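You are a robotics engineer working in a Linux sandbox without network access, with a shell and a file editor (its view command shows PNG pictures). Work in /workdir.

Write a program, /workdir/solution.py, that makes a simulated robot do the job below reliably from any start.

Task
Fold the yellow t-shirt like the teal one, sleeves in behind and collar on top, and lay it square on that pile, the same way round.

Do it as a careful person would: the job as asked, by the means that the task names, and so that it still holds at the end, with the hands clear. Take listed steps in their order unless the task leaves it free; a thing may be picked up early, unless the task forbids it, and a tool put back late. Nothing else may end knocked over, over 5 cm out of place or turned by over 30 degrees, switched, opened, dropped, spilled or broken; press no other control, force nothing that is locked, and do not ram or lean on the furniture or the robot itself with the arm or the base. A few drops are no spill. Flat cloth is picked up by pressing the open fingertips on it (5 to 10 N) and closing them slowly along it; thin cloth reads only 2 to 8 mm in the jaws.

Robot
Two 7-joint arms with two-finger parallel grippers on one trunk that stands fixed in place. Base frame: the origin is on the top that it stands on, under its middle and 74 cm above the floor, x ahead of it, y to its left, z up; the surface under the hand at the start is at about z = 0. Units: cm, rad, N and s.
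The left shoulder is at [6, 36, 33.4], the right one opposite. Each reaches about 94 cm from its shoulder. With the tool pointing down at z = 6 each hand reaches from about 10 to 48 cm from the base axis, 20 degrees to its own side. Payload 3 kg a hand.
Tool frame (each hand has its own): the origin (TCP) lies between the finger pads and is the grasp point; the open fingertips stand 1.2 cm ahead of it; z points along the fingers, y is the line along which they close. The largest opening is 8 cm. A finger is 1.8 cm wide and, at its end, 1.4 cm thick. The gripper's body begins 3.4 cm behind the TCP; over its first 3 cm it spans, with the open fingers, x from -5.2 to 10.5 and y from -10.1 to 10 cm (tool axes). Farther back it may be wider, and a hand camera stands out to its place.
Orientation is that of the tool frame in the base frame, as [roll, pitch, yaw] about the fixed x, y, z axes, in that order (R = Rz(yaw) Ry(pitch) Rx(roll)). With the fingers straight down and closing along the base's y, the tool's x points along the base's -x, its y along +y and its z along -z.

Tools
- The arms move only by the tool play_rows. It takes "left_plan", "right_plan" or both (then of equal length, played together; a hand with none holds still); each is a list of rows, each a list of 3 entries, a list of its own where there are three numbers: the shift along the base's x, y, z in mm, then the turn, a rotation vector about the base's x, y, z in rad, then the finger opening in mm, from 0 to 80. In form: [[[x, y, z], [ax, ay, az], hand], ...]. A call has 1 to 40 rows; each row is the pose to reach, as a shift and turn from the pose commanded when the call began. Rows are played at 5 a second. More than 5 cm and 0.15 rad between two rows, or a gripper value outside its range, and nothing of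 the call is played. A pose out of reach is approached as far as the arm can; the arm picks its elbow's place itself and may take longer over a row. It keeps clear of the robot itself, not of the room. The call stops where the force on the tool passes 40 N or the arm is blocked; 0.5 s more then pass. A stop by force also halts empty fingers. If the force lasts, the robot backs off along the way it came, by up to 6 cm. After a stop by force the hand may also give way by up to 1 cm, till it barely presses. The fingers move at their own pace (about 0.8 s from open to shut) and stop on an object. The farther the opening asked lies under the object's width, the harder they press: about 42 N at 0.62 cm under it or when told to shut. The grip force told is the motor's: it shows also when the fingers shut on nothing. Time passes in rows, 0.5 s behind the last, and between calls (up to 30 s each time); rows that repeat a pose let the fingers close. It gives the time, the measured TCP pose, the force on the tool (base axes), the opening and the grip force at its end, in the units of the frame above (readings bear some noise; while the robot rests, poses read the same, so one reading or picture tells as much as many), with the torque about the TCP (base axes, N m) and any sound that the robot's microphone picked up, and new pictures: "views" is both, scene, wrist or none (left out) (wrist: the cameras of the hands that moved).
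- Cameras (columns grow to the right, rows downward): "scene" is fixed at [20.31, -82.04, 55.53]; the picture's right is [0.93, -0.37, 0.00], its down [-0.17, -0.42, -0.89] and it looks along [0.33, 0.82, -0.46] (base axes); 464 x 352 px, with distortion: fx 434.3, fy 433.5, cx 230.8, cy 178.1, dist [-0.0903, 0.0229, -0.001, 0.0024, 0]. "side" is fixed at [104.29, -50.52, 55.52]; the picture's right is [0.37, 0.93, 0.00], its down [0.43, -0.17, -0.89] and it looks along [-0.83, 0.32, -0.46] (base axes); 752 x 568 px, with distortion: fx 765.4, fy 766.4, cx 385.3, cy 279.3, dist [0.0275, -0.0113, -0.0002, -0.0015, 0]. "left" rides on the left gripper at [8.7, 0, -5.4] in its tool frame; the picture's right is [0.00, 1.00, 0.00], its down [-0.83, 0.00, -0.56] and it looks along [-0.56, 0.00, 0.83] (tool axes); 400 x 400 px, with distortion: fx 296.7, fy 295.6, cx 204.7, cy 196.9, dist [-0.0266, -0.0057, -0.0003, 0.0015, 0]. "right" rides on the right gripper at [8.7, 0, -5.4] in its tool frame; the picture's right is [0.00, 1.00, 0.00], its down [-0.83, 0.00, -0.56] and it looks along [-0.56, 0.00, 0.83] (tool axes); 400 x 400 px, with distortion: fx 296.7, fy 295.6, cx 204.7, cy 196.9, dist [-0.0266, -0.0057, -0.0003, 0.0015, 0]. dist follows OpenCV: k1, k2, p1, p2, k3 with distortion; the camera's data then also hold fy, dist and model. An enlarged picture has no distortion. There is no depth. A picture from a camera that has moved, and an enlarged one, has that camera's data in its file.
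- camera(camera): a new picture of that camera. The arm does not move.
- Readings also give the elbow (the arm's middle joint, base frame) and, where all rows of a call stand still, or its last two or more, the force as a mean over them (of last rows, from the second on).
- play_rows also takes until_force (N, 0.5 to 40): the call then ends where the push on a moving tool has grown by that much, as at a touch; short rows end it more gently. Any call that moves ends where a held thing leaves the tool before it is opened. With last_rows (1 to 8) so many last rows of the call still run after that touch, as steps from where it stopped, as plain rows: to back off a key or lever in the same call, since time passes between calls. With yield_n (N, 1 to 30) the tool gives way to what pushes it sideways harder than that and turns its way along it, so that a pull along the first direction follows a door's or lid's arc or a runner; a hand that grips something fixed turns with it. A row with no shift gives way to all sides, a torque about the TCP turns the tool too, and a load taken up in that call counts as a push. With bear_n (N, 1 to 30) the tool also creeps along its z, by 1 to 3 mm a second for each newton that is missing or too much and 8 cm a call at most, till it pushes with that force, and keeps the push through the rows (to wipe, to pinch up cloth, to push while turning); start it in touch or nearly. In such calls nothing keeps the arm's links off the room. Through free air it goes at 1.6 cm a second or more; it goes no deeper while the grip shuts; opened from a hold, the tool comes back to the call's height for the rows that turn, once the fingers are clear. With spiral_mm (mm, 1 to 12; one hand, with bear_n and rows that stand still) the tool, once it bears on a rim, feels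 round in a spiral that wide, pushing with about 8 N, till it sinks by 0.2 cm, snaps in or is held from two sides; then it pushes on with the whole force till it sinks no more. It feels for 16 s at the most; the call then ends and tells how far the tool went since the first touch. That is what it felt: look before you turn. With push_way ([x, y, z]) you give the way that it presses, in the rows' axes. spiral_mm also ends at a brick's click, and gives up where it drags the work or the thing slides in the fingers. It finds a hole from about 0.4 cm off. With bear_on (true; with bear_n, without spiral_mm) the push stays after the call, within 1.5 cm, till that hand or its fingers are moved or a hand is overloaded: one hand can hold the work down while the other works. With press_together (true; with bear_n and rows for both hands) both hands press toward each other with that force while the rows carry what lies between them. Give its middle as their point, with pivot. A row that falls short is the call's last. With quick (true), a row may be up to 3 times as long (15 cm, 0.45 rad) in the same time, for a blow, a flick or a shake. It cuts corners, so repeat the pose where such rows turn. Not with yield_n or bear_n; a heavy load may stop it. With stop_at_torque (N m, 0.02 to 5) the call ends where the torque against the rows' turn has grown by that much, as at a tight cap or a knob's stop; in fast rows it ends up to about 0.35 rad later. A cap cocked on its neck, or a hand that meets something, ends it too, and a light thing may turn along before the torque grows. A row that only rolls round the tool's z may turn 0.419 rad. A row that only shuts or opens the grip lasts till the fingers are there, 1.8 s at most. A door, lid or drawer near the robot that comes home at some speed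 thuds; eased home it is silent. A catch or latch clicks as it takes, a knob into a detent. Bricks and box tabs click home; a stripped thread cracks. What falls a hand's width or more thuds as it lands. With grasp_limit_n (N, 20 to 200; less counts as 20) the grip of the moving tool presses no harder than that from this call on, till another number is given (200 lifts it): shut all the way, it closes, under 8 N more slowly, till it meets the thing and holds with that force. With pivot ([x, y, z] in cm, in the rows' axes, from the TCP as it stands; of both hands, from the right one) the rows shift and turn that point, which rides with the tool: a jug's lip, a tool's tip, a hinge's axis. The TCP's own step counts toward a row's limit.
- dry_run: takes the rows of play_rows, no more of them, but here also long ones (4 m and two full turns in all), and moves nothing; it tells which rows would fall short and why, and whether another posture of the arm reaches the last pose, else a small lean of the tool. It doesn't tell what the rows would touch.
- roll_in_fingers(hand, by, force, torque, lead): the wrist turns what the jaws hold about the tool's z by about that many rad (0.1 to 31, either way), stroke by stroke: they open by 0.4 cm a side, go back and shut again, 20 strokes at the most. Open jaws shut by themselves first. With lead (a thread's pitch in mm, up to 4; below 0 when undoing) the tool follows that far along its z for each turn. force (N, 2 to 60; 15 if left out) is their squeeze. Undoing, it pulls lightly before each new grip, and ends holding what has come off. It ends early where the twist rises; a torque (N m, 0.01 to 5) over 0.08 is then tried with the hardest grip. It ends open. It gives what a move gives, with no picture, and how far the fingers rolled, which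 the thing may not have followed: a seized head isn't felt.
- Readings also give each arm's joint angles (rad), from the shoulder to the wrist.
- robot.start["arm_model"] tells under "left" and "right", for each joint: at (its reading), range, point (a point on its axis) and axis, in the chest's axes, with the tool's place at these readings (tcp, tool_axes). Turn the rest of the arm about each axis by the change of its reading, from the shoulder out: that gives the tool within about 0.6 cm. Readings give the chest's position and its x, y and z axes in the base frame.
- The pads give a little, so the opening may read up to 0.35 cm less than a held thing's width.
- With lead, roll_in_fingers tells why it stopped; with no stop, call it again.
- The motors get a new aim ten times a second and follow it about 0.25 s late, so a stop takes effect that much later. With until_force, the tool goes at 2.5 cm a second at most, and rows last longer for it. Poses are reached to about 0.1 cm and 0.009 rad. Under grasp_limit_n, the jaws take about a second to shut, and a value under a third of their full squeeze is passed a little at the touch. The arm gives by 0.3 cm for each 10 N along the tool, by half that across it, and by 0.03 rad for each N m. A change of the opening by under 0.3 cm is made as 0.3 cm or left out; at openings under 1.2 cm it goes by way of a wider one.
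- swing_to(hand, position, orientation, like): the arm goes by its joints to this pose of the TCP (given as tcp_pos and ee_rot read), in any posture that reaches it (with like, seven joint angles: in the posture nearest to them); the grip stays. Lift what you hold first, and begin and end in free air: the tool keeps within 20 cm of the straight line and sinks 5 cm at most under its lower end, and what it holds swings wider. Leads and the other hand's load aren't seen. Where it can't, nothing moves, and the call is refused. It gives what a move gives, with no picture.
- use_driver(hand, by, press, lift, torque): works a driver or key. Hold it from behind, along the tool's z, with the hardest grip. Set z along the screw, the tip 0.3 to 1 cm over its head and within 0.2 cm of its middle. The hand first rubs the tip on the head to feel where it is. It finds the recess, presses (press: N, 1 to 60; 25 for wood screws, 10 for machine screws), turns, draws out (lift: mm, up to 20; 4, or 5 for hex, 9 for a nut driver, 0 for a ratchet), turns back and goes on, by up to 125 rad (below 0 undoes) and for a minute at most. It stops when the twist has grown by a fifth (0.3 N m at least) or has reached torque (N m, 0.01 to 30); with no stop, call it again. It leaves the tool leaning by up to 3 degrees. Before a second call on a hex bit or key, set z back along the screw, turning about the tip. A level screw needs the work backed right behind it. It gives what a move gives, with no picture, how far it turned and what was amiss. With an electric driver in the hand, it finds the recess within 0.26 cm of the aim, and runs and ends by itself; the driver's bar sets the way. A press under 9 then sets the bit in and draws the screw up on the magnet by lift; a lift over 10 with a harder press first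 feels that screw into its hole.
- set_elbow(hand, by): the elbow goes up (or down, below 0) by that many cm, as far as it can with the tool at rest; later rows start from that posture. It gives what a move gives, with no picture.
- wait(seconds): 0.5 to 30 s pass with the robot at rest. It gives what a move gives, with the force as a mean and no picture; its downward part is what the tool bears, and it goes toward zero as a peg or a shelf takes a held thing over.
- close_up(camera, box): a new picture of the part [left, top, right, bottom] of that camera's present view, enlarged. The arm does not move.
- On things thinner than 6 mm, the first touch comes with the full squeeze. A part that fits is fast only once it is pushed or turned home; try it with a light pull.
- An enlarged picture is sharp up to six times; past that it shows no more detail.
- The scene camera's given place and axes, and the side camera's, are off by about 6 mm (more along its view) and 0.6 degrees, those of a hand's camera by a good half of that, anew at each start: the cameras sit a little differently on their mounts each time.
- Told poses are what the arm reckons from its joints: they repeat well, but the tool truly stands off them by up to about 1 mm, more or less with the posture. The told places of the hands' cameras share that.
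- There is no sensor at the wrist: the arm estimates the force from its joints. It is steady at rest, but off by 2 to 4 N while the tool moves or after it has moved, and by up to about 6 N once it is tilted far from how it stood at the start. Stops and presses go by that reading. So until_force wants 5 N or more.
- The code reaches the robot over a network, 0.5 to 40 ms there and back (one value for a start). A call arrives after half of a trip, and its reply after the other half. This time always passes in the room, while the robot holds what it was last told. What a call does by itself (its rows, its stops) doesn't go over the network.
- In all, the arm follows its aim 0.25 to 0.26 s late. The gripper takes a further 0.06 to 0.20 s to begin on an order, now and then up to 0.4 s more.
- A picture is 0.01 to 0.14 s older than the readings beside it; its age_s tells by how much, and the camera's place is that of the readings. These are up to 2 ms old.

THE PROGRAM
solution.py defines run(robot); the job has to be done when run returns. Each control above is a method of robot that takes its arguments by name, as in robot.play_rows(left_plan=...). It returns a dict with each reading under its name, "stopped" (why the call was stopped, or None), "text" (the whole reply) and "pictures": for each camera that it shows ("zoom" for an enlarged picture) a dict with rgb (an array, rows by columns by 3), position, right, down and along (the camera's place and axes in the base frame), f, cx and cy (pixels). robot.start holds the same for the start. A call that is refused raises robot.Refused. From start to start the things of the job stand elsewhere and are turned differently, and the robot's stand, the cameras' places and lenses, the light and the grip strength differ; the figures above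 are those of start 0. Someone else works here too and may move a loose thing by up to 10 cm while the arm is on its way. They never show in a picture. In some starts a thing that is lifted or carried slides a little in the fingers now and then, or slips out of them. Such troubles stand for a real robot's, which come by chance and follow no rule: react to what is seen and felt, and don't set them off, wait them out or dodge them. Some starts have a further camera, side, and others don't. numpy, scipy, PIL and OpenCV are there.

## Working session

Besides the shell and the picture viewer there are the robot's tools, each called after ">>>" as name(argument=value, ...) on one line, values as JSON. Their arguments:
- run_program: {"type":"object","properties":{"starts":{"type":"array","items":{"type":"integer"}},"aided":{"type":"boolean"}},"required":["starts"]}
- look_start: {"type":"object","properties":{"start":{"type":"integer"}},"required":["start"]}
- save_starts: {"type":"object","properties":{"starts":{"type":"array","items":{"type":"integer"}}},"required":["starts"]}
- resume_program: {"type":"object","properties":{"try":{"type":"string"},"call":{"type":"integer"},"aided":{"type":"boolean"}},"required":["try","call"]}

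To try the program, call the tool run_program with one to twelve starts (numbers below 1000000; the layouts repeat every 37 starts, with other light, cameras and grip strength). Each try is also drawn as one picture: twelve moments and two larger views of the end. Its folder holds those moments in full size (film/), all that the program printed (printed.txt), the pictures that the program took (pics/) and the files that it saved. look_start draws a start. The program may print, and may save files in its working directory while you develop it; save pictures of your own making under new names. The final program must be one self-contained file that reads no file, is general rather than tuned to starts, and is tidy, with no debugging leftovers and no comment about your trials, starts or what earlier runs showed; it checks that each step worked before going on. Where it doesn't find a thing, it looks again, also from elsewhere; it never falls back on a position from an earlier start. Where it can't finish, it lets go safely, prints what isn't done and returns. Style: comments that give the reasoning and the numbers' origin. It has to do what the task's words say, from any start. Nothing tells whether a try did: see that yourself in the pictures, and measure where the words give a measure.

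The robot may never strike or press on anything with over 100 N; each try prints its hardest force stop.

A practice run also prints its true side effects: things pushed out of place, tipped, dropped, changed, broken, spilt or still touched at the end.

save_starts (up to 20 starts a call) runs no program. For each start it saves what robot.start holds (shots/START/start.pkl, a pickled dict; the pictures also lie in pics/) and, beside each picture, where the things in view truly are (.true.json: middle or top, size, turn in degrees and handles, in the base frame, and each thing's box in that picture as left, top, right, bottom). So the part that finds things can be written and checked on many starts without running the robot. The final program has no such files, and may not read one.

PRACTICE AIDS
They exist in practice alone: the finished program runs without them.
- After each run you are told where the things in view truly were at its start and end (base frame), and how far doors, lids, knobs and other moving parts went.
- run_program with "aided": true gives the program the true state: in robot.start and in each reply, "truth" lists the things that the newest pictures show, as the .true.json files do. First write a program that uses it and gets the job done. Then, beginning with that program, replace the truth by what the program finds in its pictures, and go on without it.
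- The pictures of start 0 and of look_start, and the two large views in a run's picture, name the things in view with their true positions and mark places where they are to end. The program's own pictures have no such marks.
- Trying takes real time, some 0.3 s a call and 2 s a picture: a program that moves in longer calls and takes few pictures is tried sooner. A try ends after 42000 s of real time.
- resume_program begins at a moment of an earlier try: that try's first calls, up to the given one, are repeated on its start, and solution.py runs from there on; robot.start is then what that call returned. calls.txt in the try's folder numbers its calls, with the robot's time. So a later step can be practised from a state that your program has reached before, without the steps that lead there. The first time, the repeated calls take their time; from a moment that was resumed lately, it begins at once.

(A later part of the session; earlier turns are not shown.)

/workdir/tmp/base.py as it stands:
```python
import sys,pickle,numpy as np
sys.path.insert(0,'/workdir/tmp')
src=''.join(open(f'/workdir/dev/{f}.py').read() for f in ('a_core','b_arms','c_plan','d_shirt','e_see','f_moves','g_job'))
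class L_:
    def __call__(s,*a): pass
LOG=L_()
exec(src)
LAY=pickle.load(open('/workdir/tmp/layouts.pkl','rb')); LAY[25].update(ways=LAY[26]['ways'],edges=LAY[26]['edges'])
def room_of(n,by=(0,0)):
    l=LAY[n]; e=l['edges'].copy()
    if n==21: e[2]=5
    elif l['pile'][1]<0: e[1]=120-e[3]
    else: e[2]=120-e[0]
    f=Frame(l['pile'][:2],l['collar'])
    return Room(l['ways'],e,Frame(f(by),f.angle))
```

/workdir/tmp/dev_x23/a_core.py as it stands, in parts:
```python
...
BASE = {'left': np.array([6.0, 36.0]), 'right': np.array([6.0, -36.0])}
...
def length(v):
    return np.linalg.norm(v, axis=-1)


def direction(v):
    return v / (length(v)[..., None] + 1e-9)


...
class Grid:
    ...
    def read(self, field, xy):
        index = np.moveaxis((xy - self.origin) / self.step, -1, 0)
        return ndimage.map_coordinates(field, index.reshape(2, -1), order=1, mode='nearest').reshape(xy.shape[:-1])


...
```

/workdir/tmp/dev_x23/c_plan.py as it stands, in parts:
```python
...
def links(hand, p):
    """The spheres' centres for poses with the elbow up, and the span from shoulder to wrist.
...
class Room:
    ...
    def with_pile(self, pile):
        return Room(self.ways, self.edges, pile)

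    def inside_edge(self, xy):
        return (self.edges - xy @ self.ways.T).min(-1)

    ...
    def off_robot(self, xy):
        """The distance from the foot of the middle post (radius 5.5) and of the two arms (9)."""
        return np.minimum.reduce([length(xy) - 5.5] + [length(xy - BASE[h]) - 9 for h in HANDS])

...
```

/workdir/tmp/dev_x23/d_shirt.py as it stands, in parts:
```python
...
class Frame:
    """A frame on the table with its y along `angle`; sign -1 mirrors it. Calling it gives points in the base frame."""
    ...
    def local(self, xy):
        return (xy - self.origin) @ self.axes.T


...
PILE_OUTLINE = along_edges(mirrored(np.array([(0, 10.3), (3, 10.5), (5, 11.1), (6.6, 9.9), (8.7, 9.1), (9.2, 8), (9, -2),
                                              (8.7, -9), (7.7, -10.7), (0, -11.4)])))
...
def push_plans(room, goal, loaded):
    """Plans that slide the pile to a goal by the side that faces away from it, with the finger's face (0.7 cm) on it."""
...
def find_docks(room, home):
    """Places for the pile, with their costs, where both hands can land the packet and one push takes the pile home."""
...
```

View /workdir/runs/034_start434069/film.png

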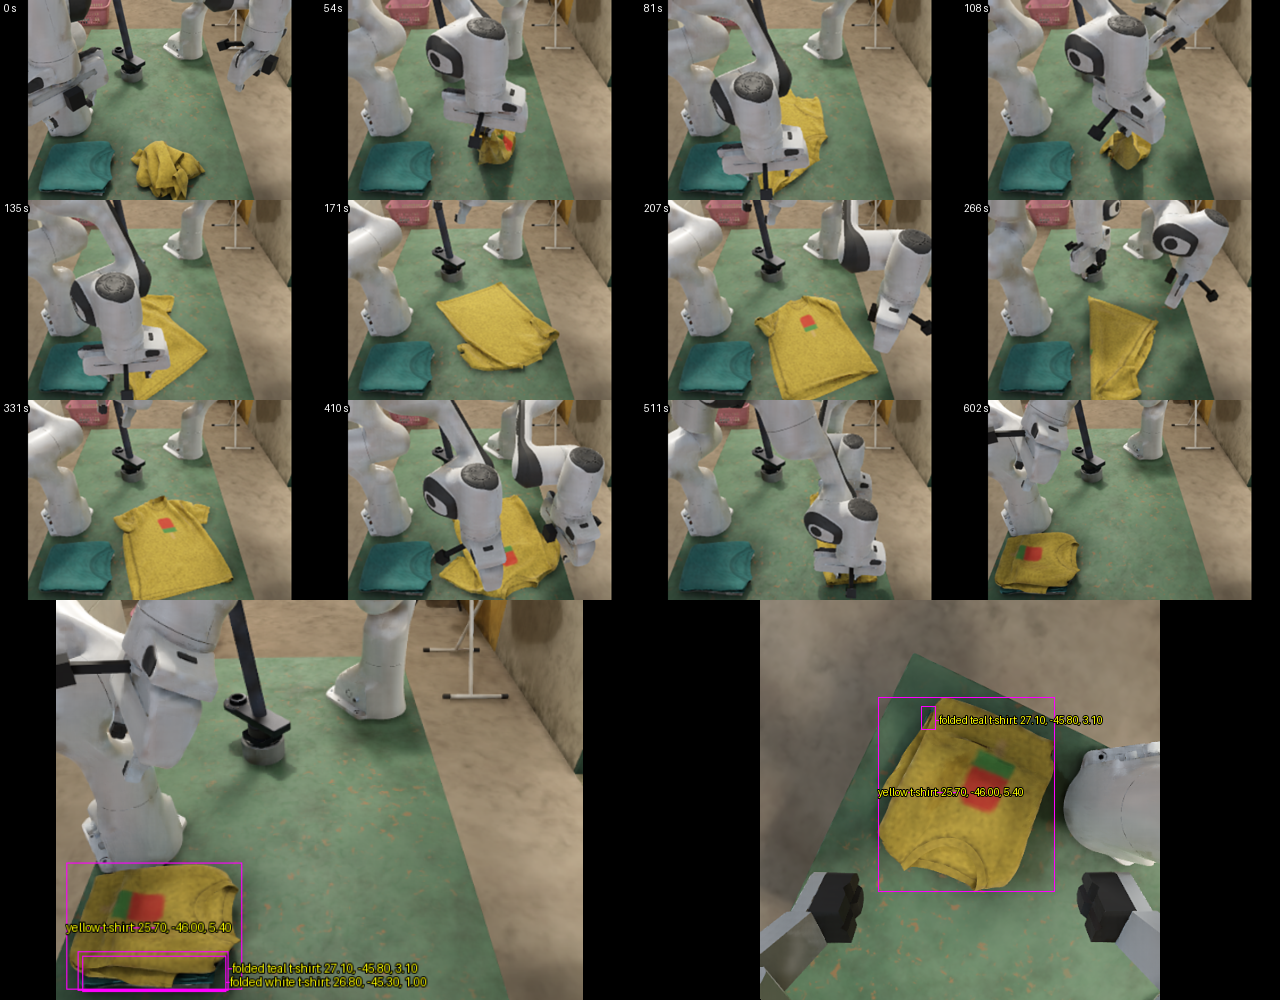

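```bash
cd /workdir
cat > tmp/t153.py <<'EOF'
exec(open('/workdir/tmp/base.py').read())
for n in map(int,sys.argv[1:]):
    r=room_of(n); home=r.pile
    gap=r.off_robot(home(PILE_OUTLINE)).min()
    if gap>8: print(n,'gap %.1f'%gap); continue
    docks=find_docks(r,home); dock=min(docks,key=lambda d:d[0])[1]; there=r.with_pile(dock); out=[]
    for shift in (0,1,2):
        goal=Frame(home([shift,0]),home.angle)
        plans=push_plans(there,goal,True); p=min(plans,key=lambda p:p.cost); h=p.moving[0]; t=p.stops[1][h]
        out.append(f"{shift}: cost {p.cost:.1f} extra {p.extra:.1f} {h[0]} open {t[6]:.0f} at {dock.local(t[:2]).round(1)} edge {r.inside_edge(goal(PILE_OUTLINE)).min():.1f}")
    print(n,'gap %.1f'%gap,'foot',home.local(BASE['right']).round(),'dock',home.local(dock.origin).round(),' | '.join(out),flush=True)
EOF
(OMP_NUM_THREADS=1 timeout 200 python tmp/t153.py $(seq 0 18) > tmp/m1.txt 2>&1 &  OMP_NUM_THREADS=1 timeout 200 python tmp/t153.py $(seq 19 36) > tmp/m2.txt 2>&1; wait); cat tmp/m1.txt tmp/m2.txt | grep foot; cat tmp/m1.txt tmp/m2.txt | grep -v foot | tr '\n' ';'; grep -hE "^(PUSH |HOME)" runs/033_start*/log.txt | cut -c1-120
```

```text
0 gap 5.3 foot [-23.  -8.] dock [ 0. 15.] 0: cost 0.5 extra 0.2 r open 80 at [-0.  12.7] edge 3.3 | 1: cost 0.5 extra 0.2 r open 80 at [-0.  12.7] edge 3.3 | 2: cost 0.5 extra 0.2 r open 80 at [-0.  12.7] edge 3.3
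4 gap 3.9 foot [-22.  -6.] dock [ 0. 18.] 0: cost 0.5 extra 0.2 r open 80 at [ 0.  12.7] edge 5.1 | 1: cost 0.5 extra 0.2 r open 80 at [ 0.  12.7] edge 5.1 | 2: cost 0.5 extra 0.2 r open 80 at [ 0.  12.7] edge 5.1
7 gap 6.3 foot [-24.  -7.] dock [ 0. 15.] 0: cost 0.5 extra 0.2 r open 80 at [-0.  12.7] edge 5.4 | 1: cost 0.5 extra 0.2 r open 80 at [-0.  12.7] edge 5.4 | 2: cost 0.5 extra 0.2 r open 80 at [-0.  12.7] edge 5.5
11 gap 1.9 foot [-20.  -8.] dock [ 0. 18.] 0: cost 0.5 extra 0.2 r open 80 at [-0.  12.7] edge 4.6 | 1: cost 0.5 extra 0.2 r open 80 at [-0.  12.7] edge 4.6 | 2: cost 0.5 extra 0.2 r open 80 at [-0.  12.7] edge 4.5
14 gap 7.5 foot [-25.  -6.] dock [-0. 15.] 0: cost 0.5 extra 0.2 r open 80 at [ 0.  12.7] edge 4.2 | 1: cost 0.5 extra 0.2 r open 80 at [ 0.  12.7] edge 3.2 | 2: cost 0.5 extra 0.2 r open 80 at [ 0.  12.7] edge 2.2
17 gap 2.5 foot [-20.  -7.] dock [ 0. 18.] 0: cost 0.5 extra 0.2 r open 80 at [ 0.  12.7] edge 4.3 | 1: cost 0.5 extra 0.2 r open 80 at [ 0.  12.7] edge 4.4 | 2: cost 0.5 extra 0.2 r open 80 at [ 0.  12.7] edge 4.4
18 gap 2.1 foot [-20.  -8.] dock [ 0. 18.] 0: cost 0.5 extra 0.2 r open 80 at [-0.  12.7] edge 4.7 | 1: cost 0.5 extra 0.2 r open 80 at [-0.  12.7] edge 4.7 | 2: cost 0.5 extra 0.2 r open 80 at [-0.  12.7] edge 4.7
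19 gap 4.5 foot [-22.  -7.] dock [ 0. 15.] 0: cost 0.5 extra 0.2 r open 80 at [-0.  12.7] edge 2.8 | 1: cost 0.5 extra 0.2 r open 80 at [-0.  12.7] edge 2.8 | 2: cost 0.5 extra 0.2 r open 80 at [-0.  12.7] edge 2.8
20 gap 3.0 foot [-21.  -7.] dock [ 0. 18.] 0: cost 0.5 extra 0.2 r open 80 at [ 0.  12.7] edge 4.7 | 1: cost 0.5 extra 0.2 r open 80 at [ 0.  12.7] edge 4.7 | 2: cost 0.5 extra 0.2 r open 80 at [ 0.  12.7] edge 4.7
22 gap 4.1 foot [-22.  -7.] dock [ 0. 15.] 0: cost 0.5 extra 0.2 r open 80 at [ 0.  12.7] edge 4.3 | 1: cost 0.5 extra 0.2 r open 80 at [ 0.  12.7] edge 4.3 | 2: cost 0.5 extra 0.2 r open 80 at [ 0.  12.7] edge 4.4
24 gap 5.4 foot [-23.  -5.] dock [-0. 18.] 0: cost 0.5 extra 0.2 r open 80 at [ 0.  12.7] edge 3.0 | 1: cost 0.5 extra 0.2 r open 80 at [ 0.  12.7] edge 3.1 | 2: cost 0.5 extra 0.2 r open 80 at [ 0.  12.7] edge 3.2
27 gap 7.2 foot [-25.  -6.] dock [ 0. 15.] 0: cost 0.5 extra 0.2 r open 80 at [ 0.  12.7] edge 2.8 | 1: cost 0.5 extra 0.2 r open 80 at [ 0.  12.7] edge 2.8 | 2: cost 0.5 extra 0.2 r open 80 at [ 0.  12.7] edge 2.9
29 gap 6.7 foot [-25.  -5.] dock [ 0. 15.] 0: cost 0.5 extra 0.2 r open 80 at [ 0.  12.7] edge 5.7 | 1: cost 0.5 extra 0.2 r open 80 at [ 0.  12.7] edge 5.8 | 2: cost 0.5 extra 0.2 r open 80 at [ 0.  12.7] edge 5.9
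30 gap 5.5 foot [-23.  -3.] dock [ 0. 21.] 0: cost 0.5 extra 0.2 r open 80 at [-0.  12.7] edge 2.7 | 1: cost 0.5 extra 0.2 r open 80 at [-0.  12.7] edge 2.6 | 2: cost 0.5 extra 0.2 r open 80 at [-0.  12.7] edge 2.6
31 gap 4.2 foot [-22.  -1.] dock [ 0. 21.] 0: cost 0.5 extra 0.2 r open 80 at [-0.  12.7] edge 4.0 | 1: cost 0.5 extra 0.2 r open 80 at [-0.  12.7] edge 4.1 | 2: cost 0.5 extra 0.2 r open 80 at [-0.  12.7] edge 4.2
32 gap 5.3 foot [-23.  -9.] dock [-0. 15.] 0: cost 0.5 extra 0.2 r open 80 at [ 0.  12.7] edge 5.1 | 1: cost 0.5 extra 0.2 r open 80 at [ 0.  12.7] edge 4.1 | 2: cost 0.5 extra 0.2 r open 80 at [ 0.  12.7] edge 3.1
33 gap 7.1 foot [-25.  -6.] dock [-0. 15.] 0: cost 0.5 extra 0.2 r open 80 at [ 0.  12.7] edge 4.8 | 1: cost 0.5 extra 0.2 r open 80 at [ 0.  12.7] edge 4.9 | 2: cost 0.5 extra 0.2 r open 80 at [ 0.  12.7] edge 4.9
35 gap 4.5 foot [-23.  -0.] dock [-0. 21.] 0: cost 0.5 extra 0.2 r open 80 at [ 0.  12.7] edge 1.8 | 1: cost 0.5 extra 0.2 r open 80 at [ 0.  12.7] edge 1.8 | 2: cost 0.5 extra 0.2 r open 80 at [ 0.  12.7] edge 1.8
36 gap 3.2 foot [-21.  -7.] dock [ 0. 18.] 0: cost 0.5 extra 0.2 r open 80 at [ 0.  12.7] edge 5.6 | 1: cost 0.5 extra 0.2 r open 80 at [ 0.  12.7] edge 5.6 | 2: cost 0.5 extra 0.2 r open 80 at [ 0.  12.7] edge 5.6
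1 gap 27.0;2 gap 24.5;3 gap 12.9;5 gap 30.6;6 gap 31.3;8 gap 25.4;9 gap 11.3;10 gap 26.1;12 gap 11.3;13 gap 26.4;15 gap 14.9;16 gap 25.7;21 gap 22.4;23 gap 26.1;25 gap 14.6;26 gap 14.2;28 gap 8.4;34 gap 21.3;PUSH left [-30.0, -0.0] lean 0.0 yaw 1.57 at [10.15, -0.0]
PUSH left [12.13, -0.35] lean 0.0 yaw 1.57 at [-10.15, 0.0]
HOME [-18.22, -0.16] -1.04 0.79
PUSH left [18.22, 0.49] lean 0.53 yaw 1.57 at [-10.7, -1.21]
HOME [-0.61, -1.03] -5.47 0.69
PUSH left [-33.0, -0.0] lean 0.0 yaw 1.57 at [10.15, -0.0]
PUSH right [0.0, 18.0] lean 0.53 yaw -3.14 at [-0.66, -12.69]
HOME [-1.0, 18.4] 6.39 0.5
PUSH right [-1.06, -18.4] lean 0.45 yaw 0.0 at [0.06, 12.69]
HOME [-0.74, 0.68] 3.48 0.51
PUSH right [0.0, 18.0] lean 0.0 yaw 0.0 at [-0.0, -12.15]
HOME [0.83, 17.75] 3.05 0.53
PUSH right [-1.77, -17.68] lean 0.45 yaw 0.0 at [0.03, 12.69]
HOME [1.43, -0.44] 3.36 0.55
PUSH right [0.0, 15.0] lean 0.53 yaw -3.14 at [-0.66, -12.69]
HOME [-1.36, 15.36] 8.33 0.67
PUSH right [-0.88, -15.39] lean 0.45 yaw 0.0 at [0.08, 12.68]
HOME [-0.95, 0.91] 12.41 0.69
PUSH right [-0.0, 18.0] lean 0.53 yaw -3.14 at [-0.66, -12.69]
HOME [-2.47, 17.81] 10.34 0.48
PUSH right [-0.77, -17.96] lean 0.45 yaw 0.0 at [0.1, 12.68]
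HOME [-1.96, 0.13] 9.38 0.5
HOME [-0.2, -0.27] 0.32 0.89
PUSH right [-0.0, 15.0] lean 0.53 yaw -3.14 at [-0.66, -12.69]
HOME [-2.33, 14.58] 10.61 0.74
PUSH right [-0.4, -14.76] lean 0.45 yaw 0.0 at [0.1, 12.68]
HOME [-1.79, 0.08] 9.43 0.75
PUSH right [0.0, 18.0] lean 0.53 yaw -3.14 at [-0.66, -12.69]
HOME [-1.46, 18.11] 7.86 0.64
PUSH right [-1.03, -18.14] lean 0.45 yaw 0.0 at [0.07, 12.68]
HOME [-1.37, 0.57] 11.05 0.6
PUSH right [0.0, 12.0] lean 0.0 yaw 0.0 at [-0.0, -12.15]
HOME [0.75, 11.93] 2.58 0.45
PUSH right [-1.28, -11.88] lean 0.45 yaw 0.0 at [0.02, 12.69]
HOME [1.15, 0.08] 2.64 0.42
PUSH left [-33.0, -0.0] lean 0.0 yaw 1.57 at [10.15, 0.0]
PUSH left [18.12, 0.1] lean 0.0 yaw 1.57 at [-10.15, -0.0]
HOME [-14.67, -0.06] -1.75 0.48
PUSH left [14.66, 0.5] lean 0.45 yaw 1.57 at [-10.69, -0.02]
HOME [0.09, -0.03] -1.4 0.46
```

```bash
cd /workdir; for f in $(grep -l DROPPED runs/*/log.txt | awk -F_ '{if($1!=p)print; p=$1}'); do echo $f $(grep -B1 DROPPED $f | head -1 | cut -d' ' -f2,3) $(grep -E "^m[0-9]+ " $f | tail -1 | cut -d' ' -f2,3); done; for d in runs/03[23]_start*; do s=${d##*start}; echo L$((s%37)) $(grep -h "^LANDED" $d/log.txt | tail -1 | cut -c1-50); done; cat dev/x16.py | head -30
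```

```text
L2 LANDED own [[-8.41, -10.93], [10.07, 11.38]] whole
L4 LANDED own [[-10.43, -12.32], [7.9, 10.49]] whole
L5 LANDED own [[-8.45, -12.04], [9.26, 10.52]] whole
L11 LANDED own [[-10.01, -12.26], [7.54, 10.89]] whole
L13 LANDED own [[-8.41, -11.49], [9.52, 11.42]] whole
L15 LANDED own [[-10.02, -11.78], [7.99, 10.32]] whole
L18
L19 LANDED own [[-10.15, -11.69], [9.09, 10.75]] whole
L21 LANDED own [[-8.54, -11.8], [11.02, 11.44]] whole
L22
L27 LANDED own [[-9.79, -12.58], [8.87, 10.18]] whole
L36 LANDED own [[-9.38, -11.95], [8.89, 11.73]] whole
L2 LANDED own [[-10.19, -11.57], [10.43, 10.05]] whol
L8
L11 LANDED own [[-10.38, -12.73], [8.46, 10.83]] whole
L12 LANDED own [[-9.94, -12.08], [9.49, 11.85]] whole
L18 LANDED own [[-10.69, -11.92], [9.94, 10.7]] whole
L20 LANDED own [[-10.71, -12.07], [9.23, 11.5]] whole
L21 LANDED own [[-9.96, -11.92], [11.17, 11.65]] whole
L22 LANDED own [[-9.65, -11.06], [9.63, 10.68]] whole
L24 LANDED own [[-9.85, -12.52], [9.24, 9.95]] whole [
L25 LANDED own [[-9.87, -12.2], [8.4, 10.87]] whole [[
L31
L34 LANDED own [[-8.66, -10.63], [10.6, 12.44]] whole


class Done(Exception):
    pass


class Test(Job):
    def see_shirt(self):
        shape = Job.see_shirt(self)
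        if time.time() - LOG.t0 > CAP - dict(open=1500, side=900, strip=600, packet=300).get(self.stage, -600):
            raise Done
        return shape

    def close_ups(self):
        for camera in ('scene', 'side'):
            try:
                pic = self.arms.robot.camera(camera=camera)['pictures'][camera]
                u, v = project(pic, np.append(self.room.pile.origin, 4.0))
                r = pic['f'] * 19 / length(np.append(self.room.pile.origin, 4.0) - pic['position'])
                rows, cols = pic['rgb'].shape[:2]
                self.arms.robot.close_up(camera=camera, box=[int(max(u - r, 0)), int(max(v - 0.75 * r, 0)), int(min(u + r, cols)), int(min(v + 0.75 * r, rows))])
            except Exception as e:
                LOG('no', camera, str(e)[:50])

    def check_landing(self, shape):
        self.close_ups()
        return Job.check_landing(self, shape)


def run(robot):
```

```bash
cd /workdir; cat > tmp/t154.py <<'EOF'
exec(open('/workdir/tmp/base.py').read().replace("exec(src)","exec(src.replace('asides = {way + np.clip(-20 * direction(by) @ across, -5, 5): 0.5,','asides = {way: 0.5, 2 * way: 0.4,'))"))
for n in map(int,sys.argv[1:]):
    r=room_of(n); home=r.pile
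    dock=Frame(home([0,18]),home.angle)
    ps=sorted(push_plans(r,dock,False),key=lambda p:p.cost)[:4]
    print(n,' | '.join(f"{p.cost:.2f} open {p.stops[1]['right'][6]:.0f} at {home.local(p.stops[1]['right'][:2]).round(1)[0]} lean {length(p.stops[1]['right'][4:6]):.2f} span {links('right',p.stops[0]['right'])[1]:.1f}" for p in ps))
EOF
python tmp/t154.py 0 4 7 9 11 12 14 17 18 19 20 22 24 27 30 31 35 36; for d in runs/03[23]_start*; do s=${d##*start}; echo L$((s%37)) $(grep -B6 "^PUSH right .*at \[.*, -12" $d/log.txt | grep -E "dry|plan cost|PUSH" | cut -c1-150 | tr '\n' '|'); done | grep PUSH
```

```text
0 2.30 open 0 at -0.7 lean 0.53 span 26.3 | 2.89 open 0 at -1.7 lean 0.53 span 25.5 | 17.89 open 0 at 1.8 lean 0.53 span 28.3 | 23.96 open 80 at -0.0 lean 0.45 span 22.6
4 3.08 open 0 at -0.7 lean 0.53 span 25.9 | 5.39 open 0 at -1.7 lean 0.53 span 25.1 | 17.87 open 0 at 1.8 lean 0.53 span 27.8 | 80.99 open 80 at -0.0 lean 0.45 span 22.3
7 1.96 open 0 at -0.7 lean 0.53 span 27.3 | 2.23 open 0 at -1.7 lean 0.53 span 26.5 | 9.92 open 80 at 0.0 lean 0.45 span 23.5 | 17.77 open 0 at 1.8 lean 0.53 span 29.3
9 0.42 open 80 at -0.0 lean 0.25 span 24.8 | 0.78 open 80 at -0.0 lean 0.45 span 26.8 | 1.73 open 0 at -0.7 lean 0.53 span 30.9 | 1.78 open 0 at -1.7 lean 0.53 span 30.0
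11 14.71 open 0 at -0.7 lean 0.53 span 23.3 | 19.01 open 0 at 1.8 lean 0.53 span 25.2 | 37.38 open 0 at -1.7 lean 0.53 span 22.5 | 472.03 open 80 at -0.0 lean 0.45 span 19.8
12 0.27 open 80 at 0.0 lean 0.00 span 25.1 | 0.29 open 80 at 0.0 lean 0.00 span 25.1 | 0.33 open 80 at 0.0 lean 0.25 span 27.3 | 0.56 open 80 at 0.0 lean 0.45 span 29.9
14 1.66 open 0 at -0.7 lean 0.53 span 28.9 | 1.76 open 0 at -1.7 lean 0.53 span 28.1 | 3.07 open 80 at -0.0 lean 0.45 span 25.1 | 7.96 open 80 at -0.0 lean 0.25 span 22.7
17 7.77 open 0 at -0.7 lean 0.53 span 24.5 | 18.32 open 0 at 1.8 lean 0.53 span 26.5 | 18.99 open 0 at -1.7 lean 0.53 span 23.8 | 286.39 open 80 at -0.0 lean 0.45 span 21.1
18 11.98 open 0 at -0.7 lean 0.53 span 23.8 | 18.69 open 0 at 1.8 lean 0.53 span 25.8 | 30.32 open 0 at -1.7 lean 0.53 span 23.1 | 416.42 open 80 at -0.0 lean 0.45 span 20.4
19 2.68 open 0 at -0.7 lean 0.53 span 25.8 | 3.95 open 0 at -1.7 lean 0.53 span 25.0 | 17.93 open 0 at 1.8 lean 0.53 span 27.8 | 50.37 open 80 at -0.0 lean 0.45 span 22.1
20 5.52 open 0 at -0.7 lean 0.53 span 24.6 | 12.71 open 0 at -1.7 lean 0.53 span 23.9 | 18.21 open 0 at 1.8 lean 0.53 span 26.6 | 190.06 open 80 at -0.0 lean 0.45 span 21.1
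22 2.98 open 0 at -0.7 lean 0.53 span 25.6 | 5.03 open 0 at -1.7 lean 0.53 span 24.8 | 17.94 open 0 at 1.8 lean 0.53 span 27.6 | 70.95 open 80 at -0.0 lean 0.45 span 22.0
24 1.88 open 0 at -0.7 lean 0.53 span 27.8 | 2.39 open 0 at -1.7 lean 0.53 span 27.0 | 17.62 open 0 at 1.8 lean 0.53 span 29.8 | 17.87 open 80 at 0.0 lean 0.45 span 24.1
27 1.65 open 0 at -0.7 lean 0.53 span 28.9 | 1.76 open 0 at -1.7 lean 0.53 span 28.1 | 3.83 open 80 at -0.0 lean 0.45 span 25.1 | 10.67 open 80 at -0.0 lean 0.25 span 22.6
30 1.71 open 0 at -0.7 lean 0.53 span 28.9 | 2.16 open 0 at -1.7 lean 0.53 span 28.2 | 15.36 open 80 at -0.0 lean 0.45 span 25.3 | 17.60 open 0 at 1.8 lean 0.53 span 30.9
31 2.17 open 0 at -0.7 lean 0.53 span 29.1 | 3.63 open 0 at -1.7 lean 0.53 span 28.4 | 17.60 open 0 at 1.8 lean 0.53 span 31.0 | 48.66 open 80 at -0.0 lean 0.45 span 25.7
35 1.92 open 0 at -0.7 lean 0.53 span 29.8 | 2.94 open 0 at -1.7 lean 0.53 span 29.1 | 17.59 open 0 at 1.8 lean 0.53 span 31.6 | 37.38 open 80 at -0.0 lean 0.45 span 26.3
36 4.51 open 0 at -0.7 lean 0.53 span 25.0 | 9.98 open 0 at -1.7 lean 0.53 span 24.3 | 18.08 open 0 at 1.8 lean 0.53 span 27.0 | 153.40 open 80 at -0.0 lean 0.45 span 21.5
L4 plan cost 2.94 extra 0.82 tries 0 swings 1|PUSH right [-0.0, 18.0] lean 0.53 yaw -3.14 at [-0.66, -12.69]|
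L11 plan cost 17.92 extra 0.83 tries 0 swings 1|PUSH right [0.0, 18.0] lean 0.53 yaw -3.14 at [-0.66, -12.69]|
L15 plan cost 0.0 extra 0.0 tries 0 swings 1|PUSH right [0.0, 18.0] lean 0.0 yaw 0.0 at [0.0, -12.15]|
L19 plan cost 2.01 extra 0.82 tries 0 swings 1|PUSH right [-0.0, 15.0] lean 0.53 yaw -3.14 at [-0.66, -12.69]|
L27 plan cost 1.56 extra 0.83 tries 0 swings 1|PUSH right [0.0, 15.0] lean 0.53 yaw -3.14 at [-0.66, -12.69]|
L36 plan cost 3.61 extra 0.83 tries 0 swings 1|PUSH right [0.0, 18.0] lean 0.53 yaw -3.14 at [-0.66, -12.69]|
L11 plan cost 15.84 extra 0.83 tries 0 swings 1|PUSH right [0.0, 18.0] lean 0.53 yaw -3.14 at [-0.66, -12.69]|
L12 plan cost 0.24 extra 0.0 tries 0 swings 1|PUSH right [0.0, 18.0] lean 0.0 yaw 0.0 at [-0.0, -12.15]|
L18 plan cost 10.32 extra 0.82 tries 0 swings 1|PUSH right [0.0, 15.0] lean 0.53 yaw -3.14 at [-0.66, -12.69]|
L20 plan cost 4.09 extra 0.82 tries 0 swings 1|PUSH right [-0.0, 18.0] lean 0.53 yaw -3.14 at [-0.66, -12.69]|
L22 plan cost 2.13 extra 0.82 tries 0 swings 1|PUSH right [-0.0, 15.0] lean 0.53 yaw -3.14 at [-0.66, -12.69]|
L24 plan cost 1.86 extra 0.83 tries 0 swings 1|PUSH right [0.0, 18.0] lean 0.53 yaw -3.14 at [-0.66, -12.69]|
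L25 plan cost 0.02 extra 0.0 tries 0 swings 1|PUSH right [0.0, 12.0] lean 0.0 yaw 0.0 at [-0.0, -12.15]|
```

```bash
cd /workdir && ls && cat build.sh && cat tmp/ed.py && wc -l dev/*.py && cat dev/x17.py
```

```text
build.sh
dev
dev_x10
dev_x13
dev_x14
dev_x16
dev_x17
dev_x17b
dev_x19
dev_x20
dev_x21
dev_x22
dev_x5
dev_x6
dev_x7
dev_x9
final.py
log.txt
pics
runs
shots
solution.py
start0
tmp
#!/bin/sh
cd /workdir; cat dev/a_core.py dev/log.py dev/b_arms.py dev/c_plan.py dev/d_shirt.py dev/e_see.py dev/f_moves.py dev/g_job.py > solution.py
for f in "$@"; do cat dev/$f.py >> solution.py; done
import sys
def rep(f,*pairs):
    p=f'/workdir/dev/{f}.py'; s=open(p).read()
    for a,b in zip(pairs[::2],pairs[1::2]):
        assert s.count(a)==1,(f,s.count(a),a[:80])
        s=s.replace(a,b)
    open(p,'w').write(s)
def between(f,a,b,new):
    p=f'/workdir/dev/{f}.py'; s=open(p).read()
    assert s.count(a)==1,(f,s.count(a),a[:80])
    i=s.index(a); j=s.index(b,i+1) if b else len(s)
    open(p,'w').write(s[:i]+new+s[j:])
   169 dev/a_core.py
    75 dev/air.py
   156 dev/b_arms.py
    46 dev/base0.py
   225 dev/c_plan.py
   403 dev/d_shirt.py
    26 dev/dry.py
   299 dev/e_see.py
   303 dev/f_moves.py
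   516 dev/g_job.py
    28 dev/log.py
    66 dev/x10.py
    19 dev/x11.py
    32 dev/x12.py
    90 dev/x13.py
    53 dev/x14.py
    43 dev/x15.py
    39 dev/x16.py
    47 dev/x17.py
    62 dev/x2.py
    27 dev/x3.py
   209 dev/x4.py
   189 dev/x5.py
   334 dev/x6.py
    18 dev/x7.py
    40 dev/x7a.py
    43 dev/x8.py
    20 dev/x9.py
     4 dev/z_run.py
  3581 total


def _picture(self, camera):
    LOG.last = self.robot.camera(camera=camera)
    return LOG.last['pictures'][camera]


Arms.picture = _picture


class Done(Exception):
    pass


class Test(Job):
    def see_shirt(self):
        shape = Job.see_shirt(self)
        if time.time() - LOG.t0 > CAP - dict(open=1500, side=900, strip=600, packet=300).get(self.stage, -600):
            raise Done
        return shape

    def close_ups(self):
        for camera in ('scene', 'side'):
            try:
                pic = self.arms.robot.camera(camera=camera)['pictures'][camera]
                u, v = project(pic, np.append(self.room.pile.origin, 4.0))
                r = pic['f'] * 19 / length(np.append(self.room.pile.origin, 4.0) - pic['position'])
                rows, cols = pic['rgb'].shape[:2]
                self.arms.robot.close_up(camera=camera, box=[int(max(u - r, 0)), int(max(v - 0.75 * r, 0)), int(min(u + r, cols)), int(min(v + 0.75 * r, rows))])
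            except Exception as e:
                LOG('no', camera, str(e)[:50])

    def check_landing(self, shape):
        self.close_ups()
        return Job.check_landing(self, shape)


def run(robot):
    global CAP
    CAP = 135 * 60
    try:
        Test(robot).run()
    except Done:
        LOG('END capped')
    except Exception:
        import traceback
        LOG('FAILED', traceback.format_exc()[-900:])
```

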